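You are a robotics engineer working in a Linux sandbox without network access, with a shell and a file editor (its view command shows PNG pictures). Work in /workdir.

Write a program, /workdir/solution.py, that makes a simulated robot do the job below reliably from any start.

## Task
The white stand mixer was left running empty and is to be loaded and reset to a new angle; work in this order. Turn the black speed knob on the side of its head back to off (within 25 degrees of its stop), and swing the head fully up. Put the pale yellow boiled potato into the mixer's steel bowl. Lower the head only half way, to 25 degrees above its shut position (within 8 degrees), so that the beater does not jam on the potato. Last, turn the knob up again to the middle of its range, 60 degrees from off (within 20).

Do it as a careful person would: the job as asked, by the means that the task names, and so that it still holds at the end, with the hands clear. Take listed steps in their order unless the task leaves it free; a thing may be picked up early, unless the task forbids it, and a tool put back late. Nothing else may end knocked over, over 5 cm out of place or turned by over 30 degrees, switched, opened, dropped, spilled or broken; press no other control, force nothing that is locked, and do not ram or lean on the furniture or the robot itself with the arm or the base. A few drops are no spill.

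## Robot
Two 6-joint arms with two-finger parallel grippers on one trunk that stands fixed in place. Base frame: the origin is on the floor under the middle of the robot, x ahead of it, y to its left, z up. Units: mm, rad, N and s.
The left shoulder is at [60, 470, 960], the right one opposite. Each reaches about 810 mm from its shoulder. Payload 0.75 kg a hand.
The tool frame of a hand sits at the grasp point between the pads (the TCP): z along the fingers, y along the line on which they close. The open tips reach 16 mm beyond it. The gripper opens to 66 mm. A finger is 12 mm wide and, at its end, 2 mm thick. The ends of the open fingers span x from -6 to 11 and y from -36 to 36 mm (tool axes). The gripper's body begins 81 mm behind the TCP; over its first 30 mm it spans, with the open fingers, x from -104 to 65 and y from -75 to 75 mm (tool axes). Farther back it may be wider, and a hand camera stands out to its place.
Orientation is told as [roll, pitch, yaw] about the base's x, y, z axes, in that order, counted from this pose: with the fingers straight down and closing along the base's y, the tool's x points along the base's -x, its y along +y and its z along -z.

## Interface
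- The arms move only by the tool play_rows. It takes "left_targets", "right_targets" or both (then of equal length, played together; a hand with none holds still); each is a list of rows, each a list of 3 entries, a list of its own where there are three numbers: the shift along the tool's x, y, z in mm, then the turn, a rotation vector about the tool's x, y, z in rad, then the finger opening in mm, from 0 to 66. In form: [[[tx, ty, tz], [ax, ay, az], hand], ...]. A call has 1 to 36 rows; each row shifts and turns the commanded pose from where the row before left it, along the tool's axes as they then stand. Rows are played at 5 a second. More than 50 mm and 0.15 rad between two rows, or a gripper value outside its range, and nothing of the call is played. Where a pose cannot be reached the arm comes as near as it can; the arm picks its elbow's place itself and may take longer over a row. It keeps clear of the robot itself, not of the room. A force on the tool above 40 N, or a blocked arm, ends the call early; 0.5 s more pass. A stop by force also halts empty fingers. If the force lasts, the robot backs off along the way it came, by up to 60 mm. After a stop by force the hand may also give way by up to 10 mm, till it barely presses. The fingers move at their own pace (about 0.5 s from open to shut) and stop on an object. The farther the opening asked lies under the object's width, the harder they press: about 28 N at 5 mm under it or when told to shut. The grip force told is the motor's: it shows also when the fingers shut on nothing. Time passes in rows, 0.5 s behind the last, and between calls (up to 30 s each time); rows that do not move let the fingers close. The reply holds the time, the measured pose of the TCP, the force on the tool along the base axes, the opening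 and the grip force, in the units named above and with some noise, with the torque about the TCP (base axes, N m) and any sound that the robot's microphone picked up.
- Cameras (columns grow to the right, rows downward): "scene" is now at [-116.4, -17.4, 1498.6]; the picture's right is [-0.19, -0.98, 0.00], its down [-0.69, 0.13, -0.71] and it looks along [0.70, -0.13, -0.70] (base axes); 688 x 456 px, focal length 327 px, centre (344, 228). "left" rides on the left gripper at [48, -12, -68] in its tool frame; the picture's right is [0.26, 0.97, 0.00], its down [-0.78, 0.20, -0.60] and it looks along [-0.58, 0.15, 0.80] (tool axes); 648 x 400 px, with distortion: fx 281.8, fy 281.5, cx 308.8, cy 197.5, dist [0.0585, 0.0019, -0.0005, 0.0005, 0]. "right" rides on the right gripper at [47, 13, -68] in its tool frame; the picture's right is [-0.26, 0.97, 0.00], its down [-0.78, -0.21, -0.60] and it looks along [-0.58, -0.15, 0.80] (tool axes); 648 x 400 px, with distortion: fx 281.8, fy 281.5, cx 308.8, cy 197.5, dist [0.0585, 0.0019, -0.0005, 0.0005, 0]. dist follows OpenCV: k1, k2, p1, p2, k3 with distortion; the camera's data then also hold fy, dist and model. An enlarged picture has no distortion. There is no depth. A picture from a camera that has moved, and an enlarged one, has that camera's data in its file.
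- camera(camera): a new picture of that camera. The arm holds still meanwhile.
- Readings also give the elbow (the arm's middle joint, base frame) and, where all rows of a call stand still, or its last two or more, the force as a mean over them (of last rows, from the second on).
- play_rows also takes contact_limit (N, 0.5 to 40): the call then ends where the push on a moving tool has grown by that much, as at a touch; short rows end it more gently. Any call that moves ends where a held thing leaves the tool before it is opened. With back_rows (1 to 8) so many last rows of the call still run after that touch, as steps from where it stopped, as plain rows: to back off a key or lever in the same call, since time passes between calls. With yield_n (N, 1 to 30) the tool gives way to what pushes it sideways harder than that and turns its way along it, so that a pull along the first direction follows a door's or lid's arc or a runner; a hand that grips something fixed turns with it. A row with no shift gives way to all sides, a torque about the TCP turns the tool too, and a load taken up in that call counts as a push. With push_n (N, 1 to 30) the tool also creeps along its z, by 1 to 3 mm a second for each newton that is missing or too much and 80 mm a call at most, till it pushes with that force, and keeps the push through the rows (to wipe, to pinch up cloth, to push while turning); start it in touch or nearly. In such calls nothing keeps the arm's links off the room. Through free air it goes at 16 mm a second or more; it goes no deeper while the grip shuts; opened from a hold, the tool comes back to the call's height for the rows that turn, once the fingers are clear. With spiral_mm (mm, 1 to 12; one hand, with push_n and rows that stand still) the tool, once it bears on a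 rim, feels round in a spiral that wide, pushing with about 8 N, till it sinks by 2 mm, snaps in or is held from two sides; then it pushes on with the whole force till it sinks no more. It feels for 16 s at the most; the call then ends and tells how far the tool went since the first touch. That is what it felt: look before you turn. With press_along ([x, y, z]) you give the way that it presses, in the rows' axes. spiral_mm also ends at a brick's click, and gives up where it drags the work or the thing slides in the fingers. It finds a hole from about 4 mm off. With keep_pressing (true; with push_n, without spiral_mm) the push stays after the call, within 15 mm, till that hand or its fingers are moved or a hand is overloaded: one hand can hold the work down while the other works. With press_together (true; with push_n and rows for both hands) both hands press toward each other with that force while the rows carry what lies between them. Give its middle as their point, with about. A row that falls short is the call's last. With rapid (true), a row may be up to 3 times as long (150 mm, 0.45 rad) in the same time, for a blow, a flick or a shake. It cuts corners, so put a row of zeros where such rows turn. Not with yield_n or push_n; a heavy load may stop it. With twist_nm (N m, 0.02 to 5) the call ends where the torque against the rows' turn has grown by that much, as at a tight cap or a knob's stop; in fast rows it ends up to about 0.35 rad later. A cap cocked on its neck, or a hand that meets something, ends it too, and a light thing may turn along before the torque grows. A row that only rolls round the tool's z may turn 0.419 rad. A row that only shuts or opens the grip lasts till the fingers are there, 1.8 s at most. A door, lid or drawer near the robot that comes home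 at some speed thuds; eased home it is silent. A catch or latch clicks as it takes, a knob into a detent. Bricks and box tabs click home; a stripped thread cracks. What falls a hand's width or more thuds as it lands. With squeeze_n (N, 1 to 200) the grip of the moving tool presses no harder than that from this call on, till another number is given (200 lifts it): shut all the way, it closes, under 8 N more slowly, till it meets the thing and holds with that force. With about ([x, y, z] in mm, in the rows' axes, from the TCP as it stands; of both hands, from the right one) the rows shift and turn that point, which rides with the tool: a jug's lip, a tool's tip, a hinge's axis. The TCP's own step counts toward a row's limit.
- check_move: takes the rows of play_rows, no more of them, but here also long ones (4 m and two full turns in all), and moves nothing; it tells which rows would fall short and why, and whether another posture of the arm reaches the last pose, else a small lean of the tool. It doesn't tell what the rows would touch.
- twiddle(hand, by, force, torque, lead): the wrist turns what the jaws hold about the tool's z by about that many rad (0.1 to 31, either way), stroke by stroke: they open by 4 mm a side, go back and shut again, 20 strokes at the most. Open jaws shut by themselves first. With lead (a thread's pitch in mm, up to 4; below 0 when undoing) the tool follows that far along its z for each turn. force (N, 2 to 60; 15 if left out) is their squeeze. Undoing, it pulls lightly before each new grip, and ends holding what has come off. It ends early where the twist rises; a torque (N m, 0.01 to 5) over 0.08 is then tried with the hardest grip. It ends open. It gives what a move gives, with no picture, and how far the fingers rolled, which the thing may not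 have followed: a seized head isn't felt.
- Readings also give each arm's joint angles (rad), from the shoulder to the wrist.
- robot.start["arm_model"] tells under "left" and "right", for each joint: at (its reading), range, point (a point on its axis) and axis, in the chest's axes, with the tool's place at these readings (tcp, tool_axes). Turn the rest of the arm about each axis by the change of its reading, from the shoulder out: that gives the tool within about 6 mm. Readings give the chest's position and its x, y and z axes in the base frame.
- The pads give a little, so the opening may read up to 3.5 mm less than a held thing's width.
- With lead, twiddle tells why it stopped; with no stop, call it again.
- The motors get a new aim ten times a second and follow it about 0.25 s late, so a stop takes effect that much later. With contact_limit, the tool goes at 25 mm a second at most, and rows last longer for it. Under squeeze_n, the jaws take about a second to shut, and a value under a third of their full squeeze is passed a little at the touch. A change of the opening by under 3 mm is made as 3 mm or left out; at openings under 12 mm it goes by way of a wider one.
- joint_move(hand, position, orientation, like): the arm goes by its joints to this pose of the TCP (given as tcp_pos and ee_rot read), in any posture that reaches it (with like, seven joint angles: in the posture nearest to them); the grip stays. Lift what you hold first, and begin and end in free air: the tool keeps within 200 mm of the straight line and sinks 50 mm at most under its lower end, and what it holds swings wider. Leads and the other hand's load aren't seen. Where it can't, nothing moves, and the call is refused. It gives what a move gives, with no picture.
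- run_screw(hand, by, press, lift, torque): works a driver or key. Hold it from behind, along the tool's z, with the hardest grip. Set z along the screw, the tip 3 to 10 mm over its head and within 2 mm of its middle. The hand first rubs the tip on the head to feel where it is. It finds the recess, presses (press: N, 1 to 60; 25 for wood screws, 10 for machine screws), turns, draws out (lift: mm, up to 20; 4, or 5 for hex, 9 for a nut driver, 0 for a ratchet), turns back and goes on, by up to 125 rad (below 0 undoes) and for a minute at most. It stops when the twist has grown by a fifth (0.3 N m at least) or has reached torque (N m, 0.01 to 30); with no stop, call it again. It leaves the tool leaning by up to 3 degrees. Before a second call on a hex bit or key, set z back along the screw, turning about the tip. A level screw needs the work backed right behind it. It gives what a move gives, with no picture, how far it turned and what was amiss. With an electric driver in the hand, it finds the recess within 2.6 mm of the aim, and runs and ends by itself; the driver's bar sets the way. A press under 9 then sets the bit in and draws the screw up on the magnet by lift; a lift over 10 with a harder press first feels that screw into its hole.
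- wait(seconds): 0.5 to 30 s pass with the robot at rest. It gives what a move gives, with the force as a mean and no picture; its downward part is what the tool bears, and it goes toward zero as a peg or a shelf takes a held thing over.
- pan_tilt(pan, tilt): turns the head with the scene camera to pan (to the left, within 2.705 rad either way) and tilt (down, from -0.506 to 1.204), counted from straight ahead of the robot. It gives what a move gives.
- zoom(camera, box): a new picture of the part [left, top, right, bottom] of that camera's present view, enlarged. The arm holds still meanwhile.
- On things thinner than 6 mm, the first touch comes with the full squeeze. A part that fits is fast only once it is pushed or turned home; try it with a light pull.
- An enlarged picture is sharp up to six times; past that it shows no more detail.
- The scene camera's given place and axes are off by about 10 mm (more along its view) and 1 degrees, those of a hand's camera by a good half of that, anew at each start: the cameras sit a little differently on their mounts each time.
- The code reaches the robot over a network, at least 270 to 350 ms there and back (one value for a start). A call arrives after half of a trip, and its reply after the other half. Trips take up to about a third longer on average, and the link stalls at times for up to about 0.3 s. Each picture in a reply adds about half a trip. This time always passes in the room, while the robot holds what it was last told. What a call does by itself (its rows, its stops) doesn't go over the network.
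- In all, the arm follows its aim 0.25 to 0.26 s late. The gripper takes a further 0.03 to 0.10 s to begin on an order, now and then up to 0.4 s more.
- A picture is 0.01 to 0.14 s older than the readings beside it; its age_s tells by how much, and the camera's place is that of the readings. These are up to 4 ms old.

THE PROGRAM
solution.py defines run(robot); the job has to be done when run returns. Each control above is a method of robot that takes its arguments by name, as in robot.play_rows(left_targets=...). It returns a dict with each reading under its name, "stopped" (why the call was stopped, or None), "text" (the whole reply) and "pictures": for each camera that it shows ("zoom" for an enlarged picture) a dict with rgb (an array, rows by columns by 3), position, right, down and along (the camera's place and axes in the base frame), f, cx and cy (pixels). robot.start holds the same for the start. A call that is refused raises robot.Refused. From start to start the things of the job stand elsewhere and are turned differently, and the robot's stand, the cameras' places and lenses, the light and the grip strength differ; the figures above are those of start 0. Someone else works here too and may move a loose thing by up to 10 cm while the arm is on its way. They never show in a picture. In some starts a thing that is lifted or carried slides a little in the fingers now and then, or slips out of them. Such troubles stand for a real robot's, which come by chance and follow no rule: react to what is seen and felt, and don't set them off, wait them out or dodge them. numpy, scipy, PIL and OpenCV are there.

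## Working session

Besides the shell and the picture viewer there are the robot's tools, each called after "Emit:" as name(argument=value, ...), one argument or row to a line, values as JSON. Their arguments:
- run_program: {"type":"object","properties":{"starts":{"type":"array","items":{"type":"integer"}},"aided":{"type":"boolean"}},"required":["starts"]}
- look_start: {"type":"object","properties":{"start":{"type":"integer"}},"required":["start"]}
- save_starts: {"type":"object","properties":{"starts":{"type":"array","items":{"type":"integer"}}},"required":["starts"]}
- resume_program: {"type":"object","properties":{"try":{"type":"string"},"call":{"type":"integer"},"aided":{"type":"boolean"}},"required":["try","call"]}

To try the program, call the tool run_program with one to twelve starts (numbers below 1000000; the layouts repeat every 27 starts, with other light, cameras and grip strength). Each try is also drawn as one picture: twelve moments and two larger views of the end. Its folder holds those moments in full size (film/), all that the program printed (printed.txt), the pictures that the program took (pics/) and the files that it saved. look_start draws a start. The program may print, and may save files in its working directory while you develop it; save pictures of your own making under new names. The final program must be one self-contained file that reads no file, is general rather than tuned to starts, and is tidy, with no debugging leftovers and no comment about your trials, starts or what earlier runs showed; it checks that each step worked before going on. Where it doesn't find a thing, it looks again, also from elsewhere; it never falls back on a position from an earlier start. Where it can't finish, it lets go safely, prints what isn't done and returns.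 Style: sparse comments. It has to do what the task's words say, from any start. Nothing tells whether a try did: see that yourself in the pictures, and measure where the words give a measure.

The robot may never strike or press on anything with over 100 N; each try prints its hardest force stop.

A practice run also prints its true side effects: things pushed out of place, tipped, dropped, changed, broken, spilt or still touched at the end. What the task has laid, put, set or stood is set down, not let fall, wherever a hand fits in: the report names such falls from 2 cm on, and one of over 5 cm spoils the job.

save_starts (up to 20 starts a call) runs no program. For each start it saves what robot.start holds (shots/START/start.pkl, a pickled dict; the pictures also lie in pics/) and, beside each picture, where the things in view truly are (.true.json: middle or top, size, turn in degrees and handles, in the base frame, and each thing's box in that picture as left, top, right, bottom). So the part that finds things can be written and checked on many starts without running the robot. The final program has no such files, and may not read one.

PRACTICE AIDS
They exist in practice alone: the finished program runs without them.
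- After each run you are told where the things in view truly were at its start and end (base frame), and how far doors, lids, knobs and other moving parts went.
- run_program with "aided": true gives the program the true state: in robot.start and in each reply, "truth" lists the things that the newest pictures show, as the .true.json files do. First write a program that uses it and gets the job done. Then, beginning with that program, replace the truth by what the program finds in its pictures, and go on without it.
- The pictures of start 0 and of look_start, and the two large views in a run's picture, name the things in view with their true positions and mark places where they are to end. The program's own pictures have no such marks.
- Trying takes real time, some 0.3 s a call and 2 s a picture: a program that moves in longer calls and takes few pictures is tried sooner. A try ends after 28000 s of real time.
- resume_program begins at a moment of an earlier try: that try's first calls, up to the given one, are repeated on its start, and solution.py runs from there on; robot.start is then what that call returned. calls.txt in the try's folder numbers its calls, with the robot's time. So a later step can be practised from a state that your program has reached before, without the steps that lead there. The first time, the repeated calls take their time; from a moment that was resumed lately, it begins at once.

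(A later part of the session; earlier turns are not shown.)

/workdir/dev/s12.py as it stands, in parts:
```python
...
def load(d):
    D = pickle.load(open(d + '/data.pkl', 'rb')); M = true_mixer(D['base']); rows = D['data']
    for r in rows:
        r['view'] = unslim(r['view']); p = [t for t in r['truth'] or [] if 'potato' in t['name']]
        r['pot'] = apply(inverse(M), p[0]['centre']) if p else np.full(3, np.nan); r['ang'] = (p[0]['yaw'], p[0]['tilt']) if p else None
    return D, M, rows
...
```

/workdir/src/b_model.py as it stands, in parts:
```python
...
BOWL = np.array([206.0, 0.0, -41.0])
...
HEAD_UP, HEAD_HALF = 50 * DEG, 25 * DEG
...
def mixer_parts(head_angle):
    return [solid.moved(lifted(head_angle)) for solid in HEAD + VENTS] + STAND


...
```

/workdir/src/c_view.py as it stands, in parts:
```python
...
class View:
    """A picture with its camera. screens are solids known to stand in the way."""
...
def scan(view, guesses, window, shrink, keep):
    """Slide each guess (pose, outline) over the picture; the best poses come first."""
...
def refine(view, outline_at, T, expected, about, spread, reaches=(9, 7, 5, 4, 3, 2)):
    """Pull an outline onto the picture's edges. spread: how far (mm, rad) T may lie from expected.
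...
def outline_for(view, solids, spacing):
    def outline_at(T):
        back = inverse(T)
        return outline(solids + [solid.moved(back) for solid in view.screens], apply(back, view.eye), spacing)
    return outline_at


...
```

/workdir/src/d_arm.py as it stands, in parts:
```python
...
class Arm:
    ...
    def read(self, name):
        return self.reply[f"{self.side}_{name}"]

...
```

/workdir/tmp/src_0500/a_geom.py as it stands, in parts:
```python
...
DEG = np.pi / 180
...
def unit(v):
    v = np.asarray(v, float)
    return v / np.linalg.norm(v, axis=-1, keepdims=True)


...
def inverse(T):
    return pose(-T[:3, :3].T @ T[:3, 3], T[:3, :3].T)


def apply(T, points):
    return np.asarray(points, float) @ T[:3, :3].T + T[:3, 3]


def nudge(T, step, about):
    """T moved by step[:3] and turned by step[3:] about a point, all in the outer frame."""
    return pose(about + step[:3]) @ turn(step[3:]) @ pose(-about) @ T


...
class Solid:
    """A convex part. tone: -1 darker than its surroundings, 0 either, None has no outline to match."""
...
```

Emit:
run_program(
  starts=[261,262,263,264,265,266,267,268,269,270,271,272],
)

```text
start 261: the program ran to its end; ended at 308 s after 146 calls; force stops 0; side effects: none; picture: runs/065_start261/film.png
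truly, at the start (base frame, mm): stand mixer speed dial middle [539.0, -232.0, 1048.0], turned to 60.0 degrees (shut 0.0, open 120.0); stand mixer head middle [538.0, -128.0, 1046.0], turned to -0.0 degrees (shut 0.0, open 50.0); boiled potato middle [698.0, 183.0, 781.0], turned 151.0 degrees; mixer bowl middle [468.0, -84.0, 876.0], turned -135.0 degrees
truly, at the end (base frame, mm): stand mixer speed dial middle [558.0, -251.0, 1063.0], turned to 60.2 degrees (shut 0.0, open 120.0); stand mixer head middle [561.0, -150.0, 1091.0], turned to 23.7 degrees (shut 0.0, open 50.0); boiled potato middle [506.0, -60.0, 829.0], turned 102.0 degrees; mixer bowl middle [468.0, -84.0, 876.0], turned -135.0 degrees; stand mixer beater middle [464.0, -54.0, 982.0], turned to 17191.6 degrees (shut 0.0, open 180.0); stand mixer middle [530.0, -120.0, 872.0], turned -135.0 degrees
truly, parts that move: stand mixer speed dial turns from 0 (shut) to 120 (open) degrees: 60 at the start, -0 to 61 on the way, 60.2 at the end; stand mixer head turns from 0 (shut) to 50 (open) degrees: -0 at the start, -0 to 50 on the way, 23.7 at the end; stand mixer beater turns from 0 (shut) to 180 (open) degrees: 7665 at the start, 7665 to 17191.6 on the way, 17191.6 at the end
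Done.

start 262: the program ran to its end; ended at 393 s after 185 calls; force stops 1, the hardest at 40 N; side effects: none; picture: runs/065_start262/film.png
truly, at the start (base frame, mm): stand mixer speed dial middle [539.0, -161.0, 1048.0], turned to 60.0 degrees (shut 0.0, open 120.0); stand mixer head middle [538.0, -57.0, 1046.0], turned to -0.0 degrees (shut 0.0, open 50.0); boiled potato middle [637.0, 245.0, 781.0], turned 132.0 degrees; mixer bowl middle [468.0, -13.0, 876.0], turned -135.0 degrees
truly, at the end (base frame, mm): stand mixer speed dial middle [558.0, -180.0, 1063.0], turned to 60.3 degrees (shut 0.0, open 120.0); stand mixer head middle [561.0, -79.0, 1091.0], turned to 23.6 degrees (shut 0.0, open 50.0); boiled potato middle [506.0, 7.0, 829.0], turned -171.0 degrees; mixer bowl middle [468.0, -13.0, 876.0], turned -135.0 degrees; stand mixer beater middle [465.0, 16.0, 982.0], turned to 16403.2 degrees (shut 0.0, open 180.0); stand mixer middle [530.0, -50.0, 872.0], turned -135.0 degrees
truly, parts that move: stand mixer speed dial turns from 0 (shut) to 120 (open) degrees: 60 at the start, -0 to 60.8 on the way, 60.3 at the end; stand mixer head turns from 0 (shut) to 50 (open) degrees: -0 at the start, -0 to 50 on the way, 23.6 at the end; stand mixer beater turns from 0 (shut) to 180 (open) degrees: 6905.4 at the start, 6905.4 to 16403.2 on the way, 16403.2 at the end
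  !! right t 111.9 stopped in row 4 (right hand): the force on the tool passed its limit at 40 N (the readings are from after the 
Trying to put the potato into the bowl: the potato is not where it was
Trying to put the potato into the bowl: the hand's camera has lost the bowl
Trying to put the potato into the bowl: the hand's camera has lost the bowl
Done.

start 263: the program ran to its end; ended at 344 s after 166 calls; force stops 0; side effects: none; picture: runs/065_start263/film.png
truly, at the start (base frame, mm): stand mixer speed dial middle [539.0, -232.0, 1048.0], turned to 60.0 degrees (shut 0.0, open 120.0); stand mixer head middle [538.0, -128.0, 1046.0], turned to -0.0 degrees (shut 0.0, open 50.0); boiled potato middle [665.0, 216.0, 781.0], turned 12.0 degrees; mixer bowl middle [468.0, -84.0, 876.0], turned -135.0 degrees
truly, at the end (base frame, mm): stand mixer speed dial middle [559.0, -251.0, 1064.0], turned to 60.0 degrees (shut 0.0, open 120.0); stand mixer head middle [562.0, -151.0, 1092.0], turned to 24.5 degrees (shut 0.0, open 50.0); boiled potato middle [502.0, -54.0, 829.0], turned 0.0 degrees; mixer bowl middle [469.0, -82.0, 876.0], turned -135.0 degrees; stand mixer beater middle [464.0, -54.0, 985.0], turned to 16856.9 degrees (shut 0.0, open 180.0); stand mixer middle [530.0, -120.0, 872.0], turned -135.0 degrees
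truly, parts that move: stand mixer speed dial turns from 0 (shut) to 120 (open) degrees: 60 at the start, 0 to 60.4 on the way, 60 at the end; stand mixer head turns from 0 (shut) to 50 (open) degrees: -0 at the start, -0 to 50 on the way, 24.5 at the end; stand mixer beater turns from 0 (shut) to 180 (open) degrees: 7276.2 at the start, 7276.2 to 16856.9 on the way, 16856.9 at the end
  !! left t 116.8 stopped in row 9 (left hand): the held thing left the tool; the commanded pose is now the measured one [] F [-2.
Trying to put the potato into the bowl: the potato slipped out
Done.

start 264: the program ran to its end; ended at 304 s after 141 calls; force stops 1, the hardest at 40 N; side effects: none; picture: runs/065_start264/film.png
truly, at the start (base frame, mm): stand mixer speed dial middle [504.0, -196.0, 1048.0], turned to 60.0 degrees (shut 0.0, open 120.0); stand mixer head middle [503.0, -92.0, 1046.0], turned to -0.0 degrees (shut 0.0, open 50.0); boiled potato middle [593.0, 243.0, 781.0], turned 75.0 degrees; mixer bowl middle [433.0, -48.0, 876.0], turned -135.0 degrees
truly, at the end (base frame, mm): stand mixer speed dial middle [523.0, -216.0, 1063.0], turned to 59.9 degrees (shut 0.0, open 120.0); stand mixer head middle [526.0, -115.0, 1092.0], turned to 24.0 degrees (shut 0.0, open 50.0); boiled potato middle [470.0, -25.0, 830.0], turned -136.0 degrees; mixer bowl middle [433.0, -48.0, 876.0], turned -136.0 degrees; stand mixer beater middle [429.0, -19.0, 983.0], turned to 16723.6 degrees (shut 0.0, open 180.0); stand mixer middle [495.0, -85.0, 872.0], turned -135.0 degrees
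truly, parts that move: stand mixer speed dial turns from 0 (shut) to 120 (open) degrees: 60 at the start, -0 to 60.1 on the way, 59.9 at the end; stand mixer head turns from 0 (shut) to 50 (open) degrees: -0 at the start, -0 to 50 on the way, 24 at the end; stand mixer beater turns from 0 (shut) to 180 (open) degrees: 6880.2 at the start, 6880.2 to 16723.6 on the way, 16723.6 at the end
  !! right t 74.2 stopped in row 3 (right hand): the force on the tool passed its limit at 40 N (the readings are from after the s
Done.

start 265: the program ran to its end; ended at 354 s after 179 calls; force stops 1, the hardest at 40 N; side effects: none; picture: runs/065_start265/film.png
truly, at the start (base frame, mm): stand mixer speed dial middle [574.0, -196.0, 1048.0], turned to 60.0 degrees (shut 0.0, open 120.0); stand mixer head middle [574.0, -92.0, 1046.0], turned to -0.0 degrees (shut 0.0, open 50.0); boiled potato middle [679.0, 195.0, 781.0], turned 48.0 degrees; mixer bowl middle [503.0, -48.0, 876.0], turned -135.0 degrees
truly, at the end (base frame, mm): stand mixer speed dial middle [594.0, -217.0, 1064.0], turned to 60.0 degrees (shut 0.0, open 120.0); stand mixer head middle [598.0, -117.0, 1093.0], turned to 25.1 degrees (shut 0.0, open 50.0); boiled potato middle [543.0, -25.0, 830.0], turned -109.0 degrees; mixer bowl middle [503.0, -48.0, 876.0], turned -135.0 degrees; stand mixer beater middle [500.0, -19.0, 988.0], turned to 15917.3 degrees (shut 0.0, open 180.0); stand mixer middle [566.0, -85.0, 872.0], turned -135.0 degrees
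truly, parts that move: stand mixer speed dial turns from 0 (shut) to 120 (open) degrees: 60 at the start, -0 to 60.2 on the way, 60 at the end; stand mixer head turns from 0 (shut) to 50 (open) degrees: -0 at the start, -0 to 50 on the way, 25.1 at the end; stand mixer beater turns from 0 (shut) to 180 (open) degrees: 7020.6 at the start, 7020.6 to 15917.3 on the way, 15917.3 at the end
  !! right t 110.5 stopped in row 3 (right hand): the force on the tool passed its limit at 40 N (the readings are from after the 
Trying to put the potato into the bowl: the potato is not where it was
Done.

start 266: the program ran to its end; ended at 302 s after 147 calls; force stops 0; side effects: none; picture: runs/065_start266/film.png
truly, at the start (base frame, mm): stand mixer speed dial middle [539.0, -232.0, 1048.0], turned to 60.0 degrees (shut 0.0, open 120.0); stand mixer head middle [538.0, -128.0, 1046.0], turned to -0.0 degrees (shut 0.0, open 50.0); boiled potato middle [649.0, 187.0, 781.0], turned 145.0 degrees; mixer bowl middle [468.0, -84.0, 876.0], turned -135.0 degrees
truly, at the end (base frame, mm): stand mixer speed dial middle [557.0, -250.0, 1063.0], turned to 60.3 degrees (shut 0.0, open 120.0); stand mixer head middle [559.0, -149.0, 1089.0], turned to 22.6 degrees (shut 0.0, open 50.0); boiled potato middle [502.0, -56.0, 829.0], turned -13.0 degrees; mixer bowl middle [468.0, -84.0, 876.0], turned -135.0 degrees; stand mixer beater middle [465.0, -55.0, 978.0], turned to 16151.3 degrees (shut 0.0, open 180.0); stand mixer middle [530.0, -120.0, 872.0], turned -135.0 degrees
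truly, parts that move: stand mixer speed dial turns from 0 (shut) to 120 (open) degrees: 60 at the start, -0 to 60.5 on the way, 60.3 at the end; stand mixer head turns from 0 (shut) to 50 (open) degrees: -0 at the start, -0 to 50 on the way, 22.6 at the end; stand mixer beater turns from 0 (shut) to 180 (open) degrees: 7125 at the start, 7125 to 16151.3 on the way, 16151.3 at the end
Done.

start 267: the program ran to its end; ended at 387 s after 191 calls; force stops 1, the hardest at 40 N; side effects: none; picture: runs/065_start267/film.png
truly, at the start (base frame, mm): stand mixer speed dial middle [539.0, -161.0, 1048.0], turned to 60.0 degrees (shut 0.0, open 120.0); stand mixer head middle [538.0, -57.0, 1046.0], turned to -0.0 degrees (shut 0.0, open 50.0); boiled potato middle [660.0, 199.0, 781.0], turned -129.0 degrees; mixer bowl middle [468.0, -13.0, 876.0], turned -135.0 degrees
truly, at the end (base frame, mm): stand mixer speed dial middle [558.0, -180.0, 1063.0], turned to 59.9 degrees (shut 0.0, open 120.0); stand mixer head middle [561.0, -79.0, 1091.0], turned to 23.5 degrees (shut 0.0, open 50.0); boiled potato middle [491.0, -9.0, 829.0], turned -150.0 degrees; mixer bowl middle [468.0, -13.0, 876.0], turned -135.0 degrees; stand mixer beater middle [464.0, 16.0, 981.0], turned to 16903.7 degrees (shut 0.0, open 180.0); stand mixer middle [530.0, -50.0, 872.0], turned -135.0 degrees
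truly, parts that move: stand mixer speed dial turns from 0 (shut) to 120 (open) degrees: 60 at the start, 0 to 60 on the way, 59.9 at the end; stand mixer head turns from 0 (shut) to 50 (open) degrees: -0 at the start, -0 to 50 on the way, 23.5 at the end; stand mixer beater turns from 0 (shut) to 180 (open) degrees: 7427.4 at the start, 7427.4 to 16903.7 on the way, 16903.7 at the end
  !! right t 300.4 stopped in row 3 (right hand): the force on the tool passed its limit at 40 N (the readings are from after the 
Done.

start 268: the program ran to its end; ended at 294 s after 143 calls; force stops 0; side effects: none; picture: runs/065_start268/film.png
truly, at the start (base frame, mm): stand mixer speed dial middle [539.0, -232.0, 1048.0], turned to 60.0 degrees (shut 0.0, open 120.0); stand mixer head middle [538.0, -128.0, 1046.0], turned to -0.0 degrees (shut 0.0, open 50.0); boiled potato middle [669.0, 231.0, 781.0], turned -10.0 degrees; mixer bowl middle [468.0, -84.0, 876.0], turned -135.0 degrees
truly, at the end (base frame, mm): stand mixer speed dial middle [559.0, -251.0, 1064.0], turned to 60.2 degrees (shut 0.0, open 120.0); stand mixer head middle [562.0, -151.0, 1092.0], turned to 24.4 degrees (shut 0.0, open 50.0); boiled potato middle [509.0, -61.0, 831.0], turned -106.0 degrees; mixer bowl middle [468.0, -84.0, 876.0], turned -135.0 degrees; stand mixer beater middle [464.0, -54.0, 985.0], turned to 16741.6 degrees (shut 0.0, open 180.0); stand mixer middle [530.0, -120.0, 872.0], turned -135.0 degrees
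truly, parts that move: stand mixer speed dial turns from 0 (shut) to 120 (open) degrees: 60 at the start, -0 to 61.1 on the way, 60.2 at the end; stand mixer head turns from 0 (shut) to 50 (open) degrees: -0 at the start, -0 to 50 on the way, 24.4 at the end; stand mixer beater turns from 0 (shut) to 180 (open) degrees: 7578.6 at the start, 7578.6 to 16741.6 on the way, 16741.6 at the end
Done.

start 269: the program ran to its end; ended at 303 s after 150 calls; force stops 0; side effects: none; picture: runs/065_start269/film.png
truly, at the start (base frame, mm): stand mixer speed dial middle [504.0, -196.0, 1048.0], turned to 60.0 degrees (shut 0.0, open 120.0); stand mixer head middle [503.0, -92.0, 1046.0], turned to -0.0 degrees (shut 0.0, open 50.0); boiled potato middle [597.0, 187.0, 781.0], turned -86.0 degrees; mixer bowl middle [433.0, -48.0, 876.0], turned -135.0 degrees
truly, at the end (base frame, mm): stand mixer speed dial middle [523.0, -216.0, 1064.0], turned to 59.8 degrees (shut 0.0, open 120.0); stand mixer head middle [526.0, -116.0, 1092.0], turned to 24.5 degrees (shut 0.0, open 50.0); boiled potato middle [454.0, -41.0, 831.0], turned -134.0 degrees; mixer bowl middle [433.0, -48.0, 876.0], turned -135.0 degrees; stand mixer beater middle [429.0, -19.0, 986.0], turned to 17234.9 degrees (shut 0.0, open 180.0); stand mixer middle [495.0, -85.0, 872.0], turned -135.0 degrees
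truly, parts that move: stand mixer speed dial turns from 0 (shut) to 120 (open) degrees: 60 at the start, -0 to 60.1 on the way, 59.8 at the end; stand mixer head turns from 0 (shut) to 50 (open) degrees: -0 at the start, -0 to 50 on the way, 24.5 at the end; stand mixer beater turns from 0 (shut) to 180 (open) degrees: 6837 at the start, 6837 to 17234.9 on the way, 17234.9 at the end
Done.

start 270: the program ran to its end; ended at 335 s after 170 calls; force stops 1, the hardest at 40 N; side effects: none; picture: runs/065_start270/film.png
truly, at the start (base frame, mm): stand mixer speed dial middle [574.0, -196.0, 1048.0], turned to 60.0 degrees (shut 0.0, open 120.0); stand mixer head middle [574.0, -92.0, 1046.0], turned to -0.0 degrees (shut 0.0, open 50.0); boiled potato middle [687.0, 229.0, 781.0], turned -178.0 degrees; mixer bowl middle [503.0, -48.0, 876.0], turned -135.0 degrees
truly, at the end (base frame, mm): stand mixer speed dial middle [593.0, -215.0, 1063.0], turned to 60.1 degrees (shut 0.0, open 120.0); stand mixer head middle [596.0, -115.0, 1090.0], turned to 23.3 degrees (shut 0.0, open 50.0); boiled potato middle [544.0, -23.0, 832.0], turned 70.0 degrees; mixer bowl middle [503.0, -48.0, 876.0], turned -135.0 degrees; stand mixer beater middle [500.0, -19.0, 981.0], turned to 16126.1 degrees (shut 0.0, open 180.0); stand mixer middle [566.0, -85.0, 872.0], turned -135.0 degrees
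truly, parts that move: stand mixer speed dial turns from 0 (shut) to 120 (open) degrees: 60 at the start, -0 to 61.5 on the way, 60.1 at the end; stand mixer head turns from 0 (shut) to 50 (open) degrees: -0 at the start, -0 to 50 on the way, 23.3 at the end; stand mixer beater turns from 0 (shut) to 180 (open) degrees: 7071 at the start, 7071 to 16126.1 on the way, 16126.1 at the end
  !! left t 151.1 None [] F [-30.8  12.9   9.7] q [0.41, 1.14, 0.0, 0.28, 0.32, 1.28, -0.74] time: 151.1|left_tcp_pos: [657.8, 143
  !! left t 152.7 stopped in row 4 (left hand): the force on the tool passed its limit at 40 N (the readings are from after the st
Done.

start 271: the program ran to its end; ended at 361 s after 176 calls; force stops 1, the hardest at 40 N; side effects: none; picture: runs/065_start271/film.png
truly, at the start (base frame, mm): stand mixer speed dial middle [539.0, -161.0, 1048.0], turned to 60.0 degrees (shut 0.0, open 120.0); stand mixer head middle [538.0, -57.0, 1046.0], turned to -0.0 degrees (shut 0.0, open 50.0); boiled potato middle [647.0, 237.0, 781.0], turned -130.0 degrees; mixer bowl middle [468.0, -13.0, 876.0], turned -135.0 degrees
truly, at the end (base frame, mm): stand mixer speed dial middle [556.0, -178.0, 1063.0], turned to 60.3 degrees (shut 0.0, open 120.0); stand mixer head middle [558.0, -77.0, 1088.0], turned to 21.7 degrees (shut 0.0, open 50.0); boiled potato middle [481.0, -11.0, 829.0], turned -158.0 degrees; mixer bowl middle [468.0, -13.0, 876.0], turned -135.0 degrees; stand mixer beater middle [465.0, 16.0, 974.0], turned to 16475.3 degrees (shut 0.0, open 180.0); stand mixer middle [530.0, -49.0, 872.0], turned -135.0 degrees
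truly, parts that move: stand mixer speed dial turns from 0 (shut) to 120 (open) degrees: 60 at the start, -0 to 60.7 on the way, 60.3 at the end; stand mixer head turns from 0 (shut) to 50 (open) degrees: -0 at the start, -0 to 49.9 on the way, 21.7 at the end; stand mixer beater turns from 0 (shut) to 180 (open) degrees: 7074.6 at the start, 7074.6 to 16475.3 on the way, 16475.3 at the end
  !! right t 105.9 stopped in row 7 (right hand): the force on the tool passed its limit at 40 N (the readings are from after the 
Done.

start 272: the program ran to its end; ended at 319 s after 156 calls; force stops 0; side effects: none; picture: runs/065_start272/film.png
truly, at the start (base frame, mm): stand mixer speed dial middle [539.0, -232.0, 1048.0], turned to 60.0 degrees (shut 0.0, open 120.0); stand mixer head middle [538.0, -128.0, 1046.0], turned to -0.0 degrees (shut 0.0, open 50.0); boiled potato middle [580.0, 141.0, 781.0], turned -20.0 degrees; mixer bowl middle [468.0, -84.0, 876.0], turned -135.0 degrees
truly, at the end (base frame, mm): stand mixer speed dial middle [558.0, -251.0, 1063.0], turned to 59.9 degrees (shut 0.0, open 120.0); stand mixer head middle [561.0, -151.0, 1091.0], turned to 23.9 degrees (shut 0.0, open 50.0); boiled potato middle [506.0, -56.0, 831.0], turned -103.0 degrees; mixer bowl middle [468.0, -84.0, 876.0], turned -135.0 degrees; stand mixer beater middle [464.0, -54.0, 983.0], turned to 21130.1 degrees (shut 0.0, open 180.0); stand mixer middle [530.0, -120.0, 872.0], turned -135.0 degrees
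truly, parts that move: stand mixer speed dial turns from 0 (shut) to 120 (open) degrees: 60 at the start, 0 to 70.7 on the way, 59.9 at the end; stand mixer head turns from 0 (shut) to 50 (open) degrees: -0 at the start, -0 to 50 on the way, 23.9 at the end; stand mixer beater turns from 0 (shut) to 180 (open) degrees: 7539 at the start, 7539 to 21130.1 on the way, 21130.1 at the end
Done.
```

```bash
cd /workdir; grep -A12 "choose_grasp" runs/065_start270/full.txt | cut -c1-260; echo; grep -A32 "== hand_over" runs/065_start262/full.txt | cut -c1-200; echo;  grep -A22 "== hand_over" runs/065_start267/full.txt | cut -c1-330
```

```text
== choose_grasp t 129.0 peak F 22 (np.float64(144.08777258642328), 40, 0) gaps 66.0 65.6
 #12 potato (array([691. , 240.3, 789.8]), array([5.6, 9.3, 2.7]), -159)
 #13 potato (array([690.8, 238.3, 788. ]), array([-0.2, -2. , -1.8]), 17)
 grip left 52.7 5.1 t 145.9
  !! left t 151.1 None [] F [-30.8  12.9   9.7] q [0.41, 1.14, 0.0, 0.28, 0.32, 1.28, -0.74] time: 151.1|left_tcp_pos: [657.8, 143.4, 906.0]|left_ee_rot: [0.063, -0.543, -1.143]|left_ft_force: [-30.8, 12.9, 9.7]|left_wrist_torque: [-0.15, -0.12, 0.03]|left_fin
  !! left t 152.7 stopped in row 4 (left hand): the force on the tool passed its limit at 40 N (the readings are from after the stop); the commanded pose is now the measured one [] F [ 32.3 -14.9  -6. ] q [0.41, 1.13, 0.0, 0.53, 0.34, 1.18, -0.82] time: 152.7|
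== pick_potato t 160.9 peak F 36  gaps 52.7 65.6
 #14 potato (array([ 323. ,   23.8, 1009. ]), array([1.2, 4.1, 2.5]), 72)
 #15 potato (array([ 323.1,   20.9, 1006.4]), array([ 0.1, -2.8, -2.6]), 65)
 #16 potato (array([ 323.6,   20.1, 1004.4]), array([ 0.5, -0.8, -1.9]), 66)
 grip right 42.8 7.3 t 181.6
== hand_over t 190.7 peak F 16  gaps 66.0 42.8
 #17 locate sup 0.90 [ 9.1  5.1 -4.1] [ 0.4 -3.3  2.1]

== hand_over t 212.6 peak F 17  gaps 65.7 42.9
 #21 locate sup 0.75 [-8.1 13.2 13.5] [ 1.9 -4.1  0. ]
 #22 track 0.40 [-0.7  5.9  3.6] [-0.5  1.  -0.1]
Trying to put the potato into the bowl: the hand's camera has lost the bowl
 #23 locate sup 0.78 [-8.  12.6 13.3] [ 1.8 -4.1 -1.1]
 #24 track 0.34 [2.  5.7 2.6] [-0.6  1.  -0.2]
Trying to put the potato into the bowl: the hand's camera has lost the bowl
 #25 locate sup 0.80 [12.2 -9.3  7.9] [-1.  -3.2 -0.1]
 #26 track 0.82 [1.6 0.4 2.4] [ 0.2  0.2 -0.2]
 #27 track 0.70 [-0.2 -2.5  0.1] [ 0.3 -0.  -0.2]
 #28 track 0.76 [ 0.7 -1.1  2.2] [-0.2 -0.3 -0.1]
 #29 track 0.88 [ 0.4  0.3 -1.2] [-0.   0.2  0. ]
== put_in_bowl t 318.6 peak F 30 True gaps 65.7 55.5
 yellow in bowl 0.561
== potato_in_bowl t 319.9 peak F 7 True gaps 65.7 65.4
 #31 locate sup 0.80 [ -3.2  -5.3 -32.7] [ 0.6 -3.3 -0.6]
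 #32 locate sup 0.70 [ 0.2 -2.2  5.7] [ 0.1 -0.1 -0.5]
 grip right 10.8 23.1 t 339.1
== swing t 351.1 peak F 27  gaps 65.7 10.8
 swing right 46.0/-2.7/9,2,-18 37.8/-1.5/7,2,2 30.9/-0.4/7,1,4 27.3/0.6/6,0,6 25.4/1.4/6,2,5 25.2/1.6/7,1,6
 #33 head sup 0.84 angle 24.0 [-1.5 -0.5 -1.3  0.   0.  -0.4]
 #34 locate sup 0.84 [ 0.6 -2.1  4.8] [-1.8 -2.7 -1.3]
 #35 locate sup 0.76 [ 0.5 -0.5 -4.6] [ 1.  -0.8  1.2]
 fin -1
 grip right 30.0 23.4 t 377.2
  .. right t 381.2 None ['heard: click'] F [11.2  3.8 -1.5] q [0.32, 0.22, 0.0, 1.95, -0.7, -0.74, 2.09] 
 #36 locate sup 0.73 [ 0.6 -0.6  0.8] [-1.4  0.7 -1.8]
 fin 59
== set_knob t 391.6 peak F 23  gaps 65.7 66.0
 #37 head sup 0.85 angle 23.2 [-1.3 -0.5 -0.7  0.   0.  -0.2]
Done.

== hand_over t 197.2 peak F 17  gaps 66.0 43.1
 #17 locate sup 0.89 [-7.2  1.  -6.7] [ 1.3 -0.6  1.4]
 #18 track 0.76 [-3.5 -1.1 -0. ] [ 0.4  0.4 -0.2]
 #19 track 0.84 [-0.3 -0.4 -0.9] [ 0.3  0.1 -0.4]
 #20 track 0.82 [ 0.7 -1.   0.5] [-0.2 -0.1 -0.1]
 #21 track 0.99 [ 0.4  0.2 -0.7] [0.1 0.2 0. ]
== put_in_bowl t 275.4 peak F 33 True gaps 66.0 55.2
 yellow in bowl 0.305
== potato_in_bowl t 277.2 peak F 1 True gaps 66.0 66.0
 #23 locate sup 0.74 [-7.  -4.5  7.1] [-1.4 -0.2 -0.1]
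 #24 locate sup 0.65 [ 0.4 -1.  -1.3] [-0.  -0.  -0.4]
 grip right 10.8 22.0 t 298.9
  !! right t 300.4 stopped in row 3 (right hand): the force on the tool passed its limit at 40 N (the readings are from after the stop); the commanded pose is now the measured one [] F [ -8.7 -14.9  -8.2] q [0.92, 0.31, 0.0, 0.98, 2.35, -0.78, -0.16] time: 300.4|left_tcp_pos: [298.2, 471.6, 1162.3]|left_ee_rot: [-0.005, 0.0, 0.0
== swing t 300.4 peak F 31  gaps 66.0 10.8
 swing right 49.5/-6.1/-0,-9,17
 #25 head sup 0.84 angle 48.3 [ 0.4  0.1  0.2  0.   0.  -0. ]
 #26 locate sup 0.77 [-7.2 -4.9  8.1] [-1.4 -0.3 -0.2]
 #27 locate sup 0.66 [ 0.2 -0.8 -1.8] [-0.   0.  -0.3]
 grip right 10.8 22.1 t 333.1
== swing t 345.0 peak F 27  gaps 66.0 10.8
 swing right 45.1/-2.8/7,4,-17 37.1/-1.7/7,4,-0 30.1/-0.2/6,7,-2 26.6/1.0/7,6,3 24.5/2.0/7,6,3 24.4/2.1/6,5,4
 #28 head sup 0.83 angle 23.5 [-2.1 -0.6 -1.5  0.   0.  -0.7]
 #29 locate sup 0.86 [-0.5 -2.5 -3.1] [ 2.  -0.8  0.9]
```

```bash
cd /workdir; python3 - <<'EOF'
import cv2,glob,numpy as np
fs=[f'runs/065_start262/l{i}.jpg' for i in (21,22,23,24,25,26)]
ims=[cv2.resize(cv2.imread(x),(648,400)) for x in fs]
cv2.imwrite('tmp/v.png',np.vstack([np.hstack(ims[i:i+2]) for i in (0,2,4)]))
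EOF
cat src/c_view.py
```

```text
# ---------------------------------------------------------------- pictures

def camera_pose(picture):
    return aim(picture["position"], picture["along"], np.array(picture["right"]))


class View:
    """A picture with its camera. screens are solids known to stand in the way."""

    def __init__(self, picture, camera=None, screens=()):
        self.rgb, self.screens = picture["rgb"], screens
        self.camera = camera_pose(picture) if camera is None else camera
        self.eye = self.camera[:3, 3]
        self.focal = np.array([picture["f"], picture.get("fy") or picture["f"]])
        self.centre = np.array([picture["cx"], picture["cy"]])
        self.dist = np.zeros(5) if picture.get("dist") is None else np.array(picture["dist"], float)
        self.size = np.array(self.rgb.shape[1::-1])
        self.image = cv2.GaussianBlur(np.sqrt(self.rgb.astype(np.float32) / 255), (0, 0), 0.9)

    def project(self, points):
        c = apply(inverse(self.camera), points)
        x, y = (c[..., i] / np.maximum(c[..., 2], 1) for i in (0, 1))
        k1, k2, p1, p2, k3 = self.dist
        r = np.minimum(x * x + y * y, 4)
        g = 1 + k1 * r + k2 * r ** 2 + k3 * r ** 3
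        bent = [x * g + 2 * p1 * x * y + p2 * (r + 2 * x * x), y * g + p1 * (r + 2 * y * y) + 2 * p2 * x * y]
        return np.stack(bent, -1) * self.focal + self.centre

    def rays(self, pixels):
        flat = ((np.asarray(pixels, float) - self.centre) / self.focal).reshape(-1, 1, 2)
        flat = cv2.undistortPoints(flat, np.eye(3), self.dist).reshape(-1, 2)
        return unit(np.column_stack([flat, np.ones(len(flat))])) @ self.camera[:3, :3].T

    def shows(self, pixels, margin=4):
        return ((pixels > margin) & (pixels < self.size - 1 - margin)).all(-1)

    def sample(self, pixels):
        p = pixels.astype(np.float32)
        return cv2.remap(self.image, p[..., 0], p[..., 1], cv2.INTER_LINEAR, borderMode=cv2.BORDER_REPLICATE)

    def trace(self, T, edges):
        """The outline points that fall in the picture, with their pixels and normals there."""
        place = edges[:, :3]
        pixel = self.project(apply(T, place))
        along = self.project(apply(T, place + 0.1 * edges[:, 3:6])) - pixel
        normal = unit(along[:, ::-1] * (1, -1) + 1e-9)
        outward = self.project(apply(T, place + 0.1 * edges[:, 6:9])) - pixel
        normal *= np.where((outward * normal).sum(1) < 0, -1, 1)[:, None]
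        keep = self.shows(pixel)
        return edges[keep], pixel[keep], normal[keep]

    def nearest_edges(self, pixel, normal, tone, reach):
        """How far along each normal the best edge lies, and its contrast."""
        s = np.arange(-reach - 1.5, reach + 1.6, 0.5)
        line = pixel[:, None] + s[None, :, None] * normal[:, None]
        along = normal[:, None, ::-1] * (1, -1)
        colour = sum(self.sample(line + o * along) for o in (-1.5, 0, 1.5)) / 3
        step = colour[:, :-2] - colour[:, 2:]
        contrast = np.where(tone[:, None] == 0, np.sqrt((step ** 2).mean(2)), tone[:, None] * step.mean(2))
        s = s[1:-1]
        a, b, c = contrast[:, :-2], contrast[:, 1:-1], contrast[:, 2:]
        merit = np.where((b >= a) & (b >= c) & (b > 0), np.sqrt(np.abs(b)), 0) * np.exp(-0.5 * (s[1:-1] / reach) ** 2)
        k, i = merit.argmax(1), np.arange(len(pixel))
        a, b, c = a[i, k], b[i, k], c[i, k]
        offset = s[k + 1] + 0.5 * np.clip(0.5 * (a - c) / np.minimum(a - 2 * b + c, -1e-6), -1, 1)
        return offset, b * (merit[i, k] > 0)

    def direction_maps(self, shrink):
        gx, gy = (cv2.Sobel(self.image, -1, *d) / 8 for d in ((1, 0), (0, 1)))
        power = (gx ** 2 + gy ** 2).mean(2) + 0.008 ** 2
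        maps = np.dstack([(gx ** 2 - gy ** 2).mean(2) / power, 2 * (gx * gy).mean(2) / power,
                          gx.mean(2) / np.sqrt(power), gy.mean(2) / np.sqrt(power)])
        return cv2.GaussianBlur(maps, (0, 0), 0.7 * shrink)[::shrink, ::shrink]


def scan(view, guesses, window, shrink, keep):
    """Slide each guess (pose, outline) over the picture; the best poses come first."""
    w = int(window / shrink)
    maps = np.pad(view.direction_maps(shrink), ((w, w + 1), (w, w + 1), (0, 0)))
    patches = np.lib.stride_tricks.sliding_window_view(maps, (2 * w + 1, 2 * w + 1), (0, 1))
    found = []
    for T, edges in guesses:
        edges, pixel, normal = view.trace(T, edges)
        if len(edges) < 20:
            continue
        (nx, ny), tone = normal.T, edges[:, 9]
        weights = np.column_stack([nx ** 2 - ny ** 2, 2 * nx * ny, -tone * nx, -tone * ny])
        u, v = np.round(pixel / shrink).astype(int).T
        score = np.tensordot(weights.astype(np.float32), patches[v, u], 2) / (len(edges) + 30)
        dv, du = np.unravel_index(score.argmax(), score.shape)
        middle = apply(T, edges[:, :3].mean(0))
        way = view.rays(view.project(middle) + (np.array([du, dv]) - w) * shrink)[0]
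        depth = (middle - view.eye) @ view.camera[:3, 2]
        found.append((score.max(), pose(view.eye + way * depth / (way @ view.camera[:3, 2]) - middle) @ T))
    return [T for _, T in sorted(found, key=lambda item: -item[0])[:keep]]


def refine(view, outline_at, T, expected, about, spread, reaches=(9, 7, 5, 4, 3, 2)):
    """Pull an outline onto the picture's edges. spread: how far (mm, rad) T may lie from expected.

    Returns the pose and the share of the outline that has an edge under it."""
    stiffness = 1 / np.repeat(spread, 3) ** 2
    for count, reach in enumerate(reaches):
        if count % 3 == 0:
            model = outline_at(T)
        edges, pixel, normal = view.trace(T, model)
        if len(edges) < 50:
            return T, 0.0
        offset, contrast = view.nearest_edges(pixel, normal, edges[:, 9], reach)
        goal, trust = pixel + offset[:, None] * normal, np.minimum(contrast / 0.02, 1) ** 2

        def miss(P):
            return ((view.project(apply(P, edges[:, :3])) - goal) * normal).sum(1)

        J = np.column_stack([(miss(nudge(T, 1e-4 * e, about)) - miss(T)) / 1e-4 for e in np.eye(6)])
        for _ in range(4):
            r = miss(T)
            weight = 0.15 * trust / (1 + (r / (0.35 * reach)) ** 2)
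            off = T @ inverse(expected)
            away = np.r_[apply(off, about) - about, turn_of(off)]
            curvature = J.T @ (weight[:, None] * J) + np.diag(stiffness)
            T = nudge(T, -np.linalg.solve(curvature, J.T @ (weight * r) + stiffness * away), about)
    return T, float(np.mean((np.abs(miss(T)) < 1.3) & (contrast > 0.008)))


def best_fit(view, outline_at, guesses, expected, about, spread):
    fits = [refine(view, outline_at, T, T if expected is None else expected, about, spread) for T in guesses]
    return max(fits, key=lambda fit: fit[1], default=(expected, 0.0))


def outline_for(view, solids, spacing):
    def outline_at(T):
        back = inverse(T)
        return outline(solids + [solid.moved(back) for solid in view.screens], apply(back, view.eye), spacing)
    return outline_at


def upright(T):
    return aim(T[:3, 3], Z, T[:3, 0])


def locate(view, solids, expected, about, doubt):
    """Where the solids lie, if their point `about` is within doubt (mm) of where expected; with the support."""
    outline_at = outline_for(view, solids, 3)
    edges, centre = outline_at(expected), apply(expected, about)
    sight = unit(centre - view.eye)
    guesses = [(nudge(expected, np.r_[d * sight, roll * sight], centre), edges)
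               for d in np.linspace(-doubt, doubt, 11) for roll in np.linspace(-doubt, doubt, 5) * 0.13 * DEG]
    window = min(doubt * view.focal[0] / np.linalg.norm(centre - view.eye), 110)
    return best_fit(view, outline_at, scan(view, guesses, window, 3, 6), expected, centre, (doubt, 0.06))


def track(view, solids, expected, about):
    """Correct a pose that is already good to a few mm; with the support."""
    return refine(view, outline_for(view, solids, 2), expected, expected, about, (4, 0.012), (16, 12, 9, 7, 5, 4, 3, 2))


def search_mixer(view):
    """The shut mixer anywhere within the arms' reach, with its knob toward the robot."""
    outline_at = outline_for(view, mixer_parts(0), 9)
    guesses = []
    for yaw in np.arange(85, 186, 10) * DEG:
        for x in (430, 650):
            for y in (-330, -110, 110, 330):
                at = shift(x, y, 1000) @ turn(yaw * Z) @ shift(-120)
                edges = outline_at(at)
                guesses += [(pose((k - 1) * (at[:3, 3] - view.eye)) @ at, edges) for k in (0.86, 0.93, 1, 1.07, 1.15)]
    guesses = scan(view, guesses, 0.17 * view.focal[0], 2, 20)
    fits = [refine(view, outline_at, T, T, T[:3, 3], (60, 0.06), (5, 4, 3, 3, 2, 2)) for T in guesses]
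    return max(fits, key=lambda fit: fit[1], default=(None, 0.0))


def fit_head(view, mixer):
    """The pose of the head at whichever angle it stands, with the support."""
    outline_at, middle = outline_for(view, HEAD, 4), apply(mixer, (100, 0, 100))
    heads = [mixer @ lifted(angle) for angle in np.arange(0, 53, 2.5) * DEG]
    window = 45 * view.focal[0] / np.linalg.norm(middle - view.eye)
    guesses = scan(view, [(T, outline_at(T)) for T in heads], window, 3, 4)
    return best_fit(view, outline_at, guesses, None, middle, (20, 0.04))


def fit_mount(view):
    """The true pose of a hand's camera in the tool frame, from a view given in that frame."""
    edges = fingertip_outline()
    guesses = [(pose(d * view.camera[:3, 2]), edges) for d in range(-20, 21, 2)]
    T, support = best_fit(view, lambda _: edges, scan(view, guesses, 56, 2, 12), np.eye(4), view.eye, (5, 0.008))
    return inverse(T) @ view.camera if support > 0.6 else view.camera


def fin_angle(view, head):
    """The knob's setting, from the way that the edges of its fin run."""
    s = np.arange(-12, 12.01, 0.25)
    x, z = np.meshgrid(s, s)
    face = np.stack([x, np.full(x.shape, FIN_TOP), z], -1) + KNOB
    grey = view.sample(view.project(apply(head, face))).mean(2)
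    gz, gx = np.gradient(cv2.GaussianBlur(grey, (0, 0), 1))
    weight = np.hypot(gx, gz) * (np.hypot(x, z) < 11)
    angles = np.arange(-30, 150) * DEG
    votes = [(weight * np.exp(30 * (np.cos(2 * (np.arctan2(gz, gx) - angle)) - 1))).sum() for angle in angles]
    return angles[np.argmax(votes)]
```

View /workdir/tmp/v.png

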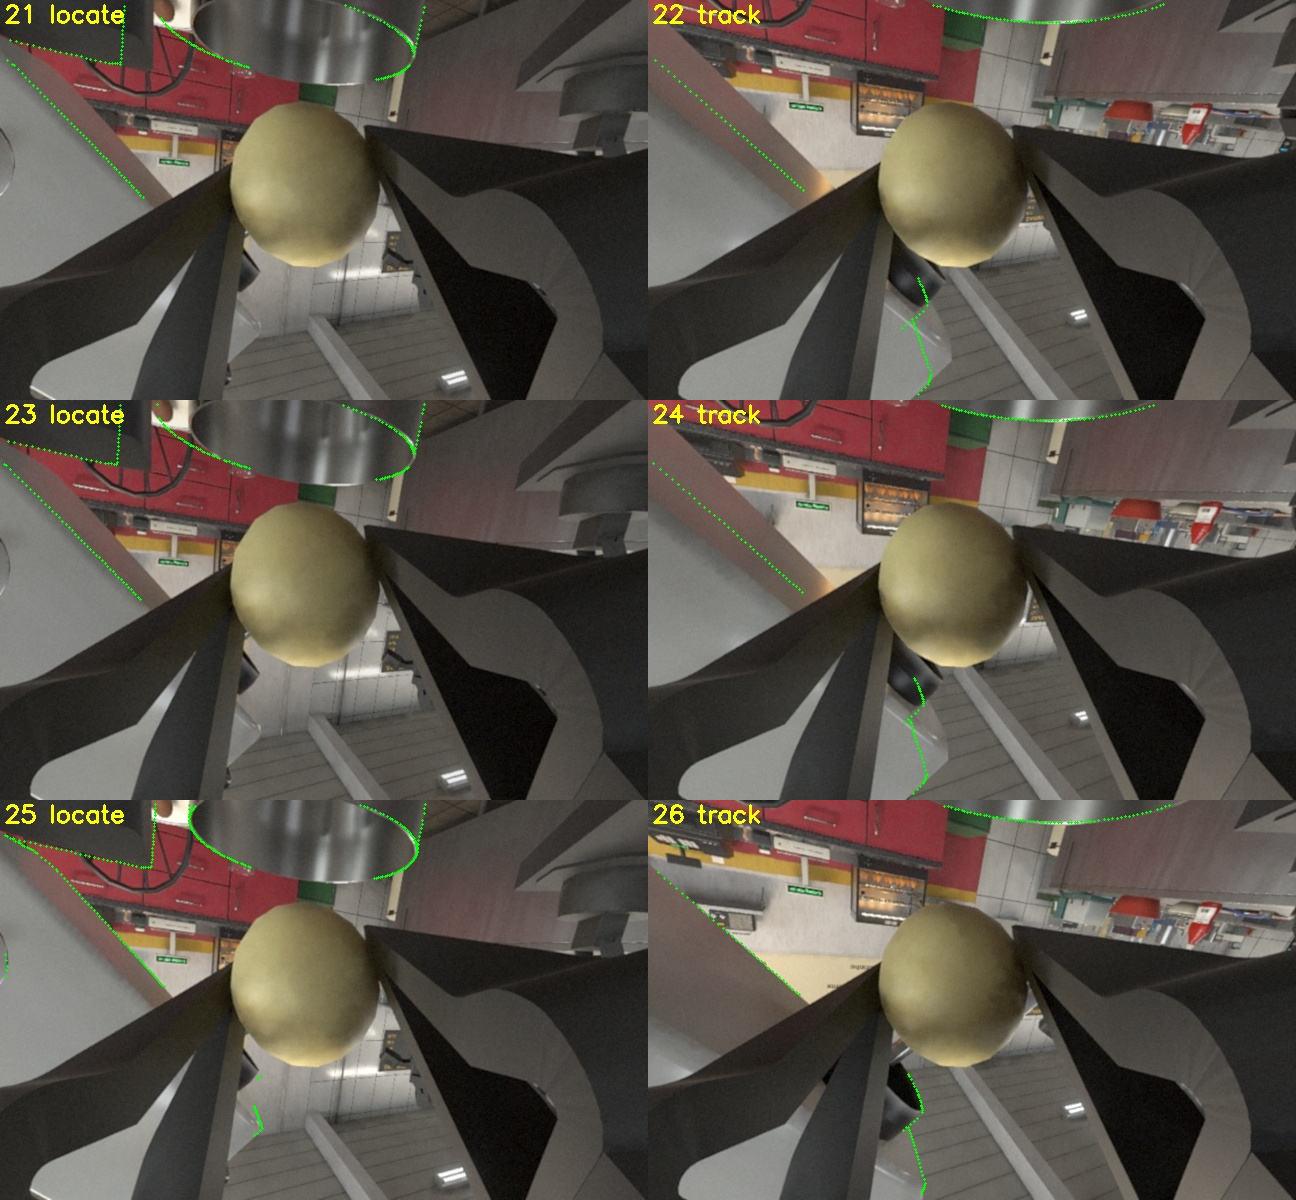

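```bash
cd /workdir; ls dev; nproc; cat > dev/b_loc.py <<'EOF'
import glob,pickle,sys,numpy as np,multiprocessing as mp
exec(''.join(open(f).read() for f in sorted(glob.glob('/workdir/src/*.py'))))
np.set_printoptions(precision=2,suppress=True,linewidth=200)
PARTS=mixer_parts(HEAD_UP)
def fat(slim):
    d,scr=slim; v=View.__new__(View); v.__dict__.update(d)
    v.image=cv2.GaussianBlur(np.sqrt(v.rgb.astype(np.float32)/255),(0,0),0.9)
    v.screens=[Solid('s',None,p) for p in scr]; return v
def cases():
    out=[]
    for f in sorted(glob.glob('/workdir/runs/*/rec.pkl')):
        if int(f.split('/')[-2][:3])<31: continue
        R=pickle.load(open(f,'rb'))
        for i,r in enumerate(R):
            if r[0]=='locate' and not r[2] and i+1<len(R) and R[i+1][0]=='track' and len(R[i+1])==6:
                out.append((f.split('/')[-2],r,R[i+1]))
    return out
if __name__=='__main__':
    C=cases(); pickle.dump(C,open('/workdir/tmp/bowl_cases.pkl','wb')); print(len(C))
    s=np.array([(c[1][6][1],c[2][5]) for c in C]); print(np.sort(s[:,0])[:15],np.sort(s[:,1])[:15])
    d=np.array([apply(inverse(c[1][3])@c[1][6][0],BOWL)-BOWL for c in C]); print(d.mean(0),d.std(0),np.abs(d).max(0))
    for name,r,t in C:
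        if '262' in name:
            view=fat(r[1]); expected,about,doubt=r[3:6]
            outline_at=outline_for(view,PARTS,3); edges,centre=outline_at(expected),apply(expected,about); sight=unit(centre-view.eye)
            guesses=[(nudge(expected,np.r_[d*sight,roll*sight],centre),edges) for d in np.linspace(-doubt,doubt,11) for roll in np.linspace(-doubt,doubt,5)*0.13*DEG]
            window=min(doubt*view.focal[0]/np.linalg.norm(centre-view.eye),110)
            print(name)
            for T in scan(view,guesses,window,3,16):
                F,s=refine(view,outline_at,T,expected,centre,(doubt,0.06))
                print('  ',apply(inverse(expected)@T,about)-about,apply(inverse(expected)@F,about)-about,round(s,2))
EOF
python3 dev/b_loc.py
```

```text
ba0.py
ba1.py
ba2.py
ba3.py
ba4.py
base.py
col.py
col2.py
dbg.py
e1.py
e10.py
e11.py
e2.py
e3.py
e4.py
e5.py
e6.py
e7.py
e8.py
e9.py
edge.py
hooks.py
ik1.py
kin.py
load.py
m1.py
m2.py
mkres.py
mont.py
mt1.py
mt2.py
mt3.py
mt4.py
neb.py
neb1.py
neb2.py
neb3.py
neb4.py
neb5.py
neb6.py
neb7.py
opt1.py
opt2.py
opt3.py
p1.py
p2.py
p3.py
p4.py
p5.py
plan1.py
q1.py
q2.py
r1.py
r2.py
r3.py
r4.py
res180.py
res194.py
res231.py
res251.py
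s1.py
s10.py
s11.py
s12.py
s13.py
s14.py
s15.py
s16.py
s17.py
s18.py
s19.py
s2.py
s20.py
s21.py
s22.py
s23.py
s24.py
s25.py
s26.py
s27.py
s3.py
s4.py
s5.py
s6.py
s7.py
s8.py
s9.py
t1.py
t2.py
t3.py
t4.py
t5.py
t6.py
t7.py
t8.py
x1.py
x10.py
x11.py
x12.py
x13.py
x14.py
x15.py
x2.py
x3.py
x4.py
x5.py
x6.py
x7.py
x8.py
x9.py
2
109
[0.67 0.69 0.7  0.72 0.73 0.73 0.75 0.76 0.77 0.77 0.77 0.78 0.78 0.79 0.79] [0.34 0.4  0.67 0.68 0.68 0.69 0.7  0.7  0.7  0.73 0.73 0.74 0.74 0.74 0.74]
[-1.28 -0.26 -0.15] [8.92 8.22 8.24] [20.28 27.58 31.96]
065_start262
   [11.73 -7.34  6.11] [ 13.69 -10.95   7.6 ] 0.73
   [ 11.18 -14.18   6.94] [ 13.71 -10.95   7.61] 0.73
   [11.64 -6.81  8.81] [ 13.68 -10.94   7.59] 0.73
   [ 13.81 -12.5    9.67] [ 12.84 -10.84   8.23] 0.72
   [-9.36 12.72 14.69] [-8.12 13.18 13.53] 0.75
   [-7.32  6.4  12.8 ] [-8.15 13.19 13.52] 0.75
   [-11.32  18.55  14.1 ] [-9.27 16.2  13.86] 0.66
   [ 15.98 -19.4    4.76] [ 13.83 -11.12   7.6 ] 0.73
   [ 4.37 -3.17  8.42] [ 9.22 -5.58  7.89] 0.77
   [12.03 -0.07  7.86] [ 13.71 -10.95   7.59] 0.73
   [-18.88 -38.27  16.98] [-15.78 -39.93  15.4 ] 0.4
   [ 13.22 -19.34  10.56] [ 12.69 -10.95   8.18] 0.74
   [ 2.19  3.1  10.33] [ 8.72 -4.76  7.96] 0.79
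   [-19.01 -37.74  19.77] [-16.76 -40.29  19.49] 0.44
   [-20.58 -31.85  18.67] [-15.93 -40.09  14.88] 0.41
   [19.62 31.11 11.91] [22.36 25.08 10.35] 0.34
065_start262
   [11.65 -7.37  6.09] [ 13.54 -11.12   7.46] 0.77
   [ 13.73 -13.14   6.78] [ 13.42 -11.01   7.39] 0.76
   [11.56 -6.84  8.78] [ 13.58 -11.21   7.5 ] 0.77
   [ 13.74 -12.52   9.68] [ 13.1  -12.     8.07] 0.75
   [-9.36 12.73 14.56] [-8.01 12.64 13.28] 0.78
   [-11.32  18.56  13.96] [-5.94 11.61 12.6 ] 0.77
   [-7.32  6.4  12.7 ] [-8.03 12.66 13.29] 0.77
   [ 6.76 -1.64 10.83] [ 13.52 -11.12   7.44] 0.76
   [12.   -0.63  5.16] [ 13.57 -11.18   7.48] 0.78
   [ 15.92 -19.43   4.79] [ 13.57 -11.18   7.5 ] 0.78
   [-18.58 -38.82  14.03] [-17.06 -38.83  16.62] 0.43
   [ 13.19 -19.35  10.62] [ 12.53 -13.08   7.58] 0.72
   [ 16.22 -12.15   6.51] [ 13.49 -11.09   7.45] 0.77
   [ 2.14  3.08 10.26] [ 8.27 -4.7   7.82] 0.77
   [ 18.48 -18.4    4.56] [ 16.4  -14.18   7.01] 0.46
   [-13.29  24.42  13.48] [-9.65 15.97 13.78] 0.69
065_start262
   [11.82 -7.17  5.99] [12.16 -9.29  7.85] 0.8
   [ 11.32 -13.97   6.87] [12.08 -9.2   8.  ] 0.77
   [11.73 -6.63  8.68] [12.46 -9.61  7.95] 0.79
   [ 13.88 -11.69  12.32] [12.16 -9.71  8.46] 0.77
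   [-9.36 12.74 14.75] [-8.99 13.96 13.87] 0.74
   [-7.3   6.43 12.84] [-8.94 13.92 13.87] 0.74
   [-11.36  18.53  14.19] [-8.15 14.57 13.45] 0.69
   [ 16.12 -19.18   4.58] [12.3  -9.43  7.94] 0.79
   [ 6.97 -2.01  8.16] [11.05 -8.04  8.14] 0.83
   [ 4.43 -3.06  8.34] [11.08 -8.73  8.63] 0.8
   [-16.01 -37.1   16.83] [-16.65 -39.24  17.26] 0.38
   [ 16.45 -11.88   6.36] [12.04 -9.2   7.87] 0.8
   [19.53 31.28 11.76] [20.88 23.87  9.94] 0.33
   [ 13.41 -19.06  10.48] [12.06 -9.69  8.43] 0.77
   [-20.4  -31.78  18.83] [-15.16 -38.23  15.82] 0.39
   [-18.73 -37.61  19.84] [-16.72 -38.63  17.53] 0.42
```

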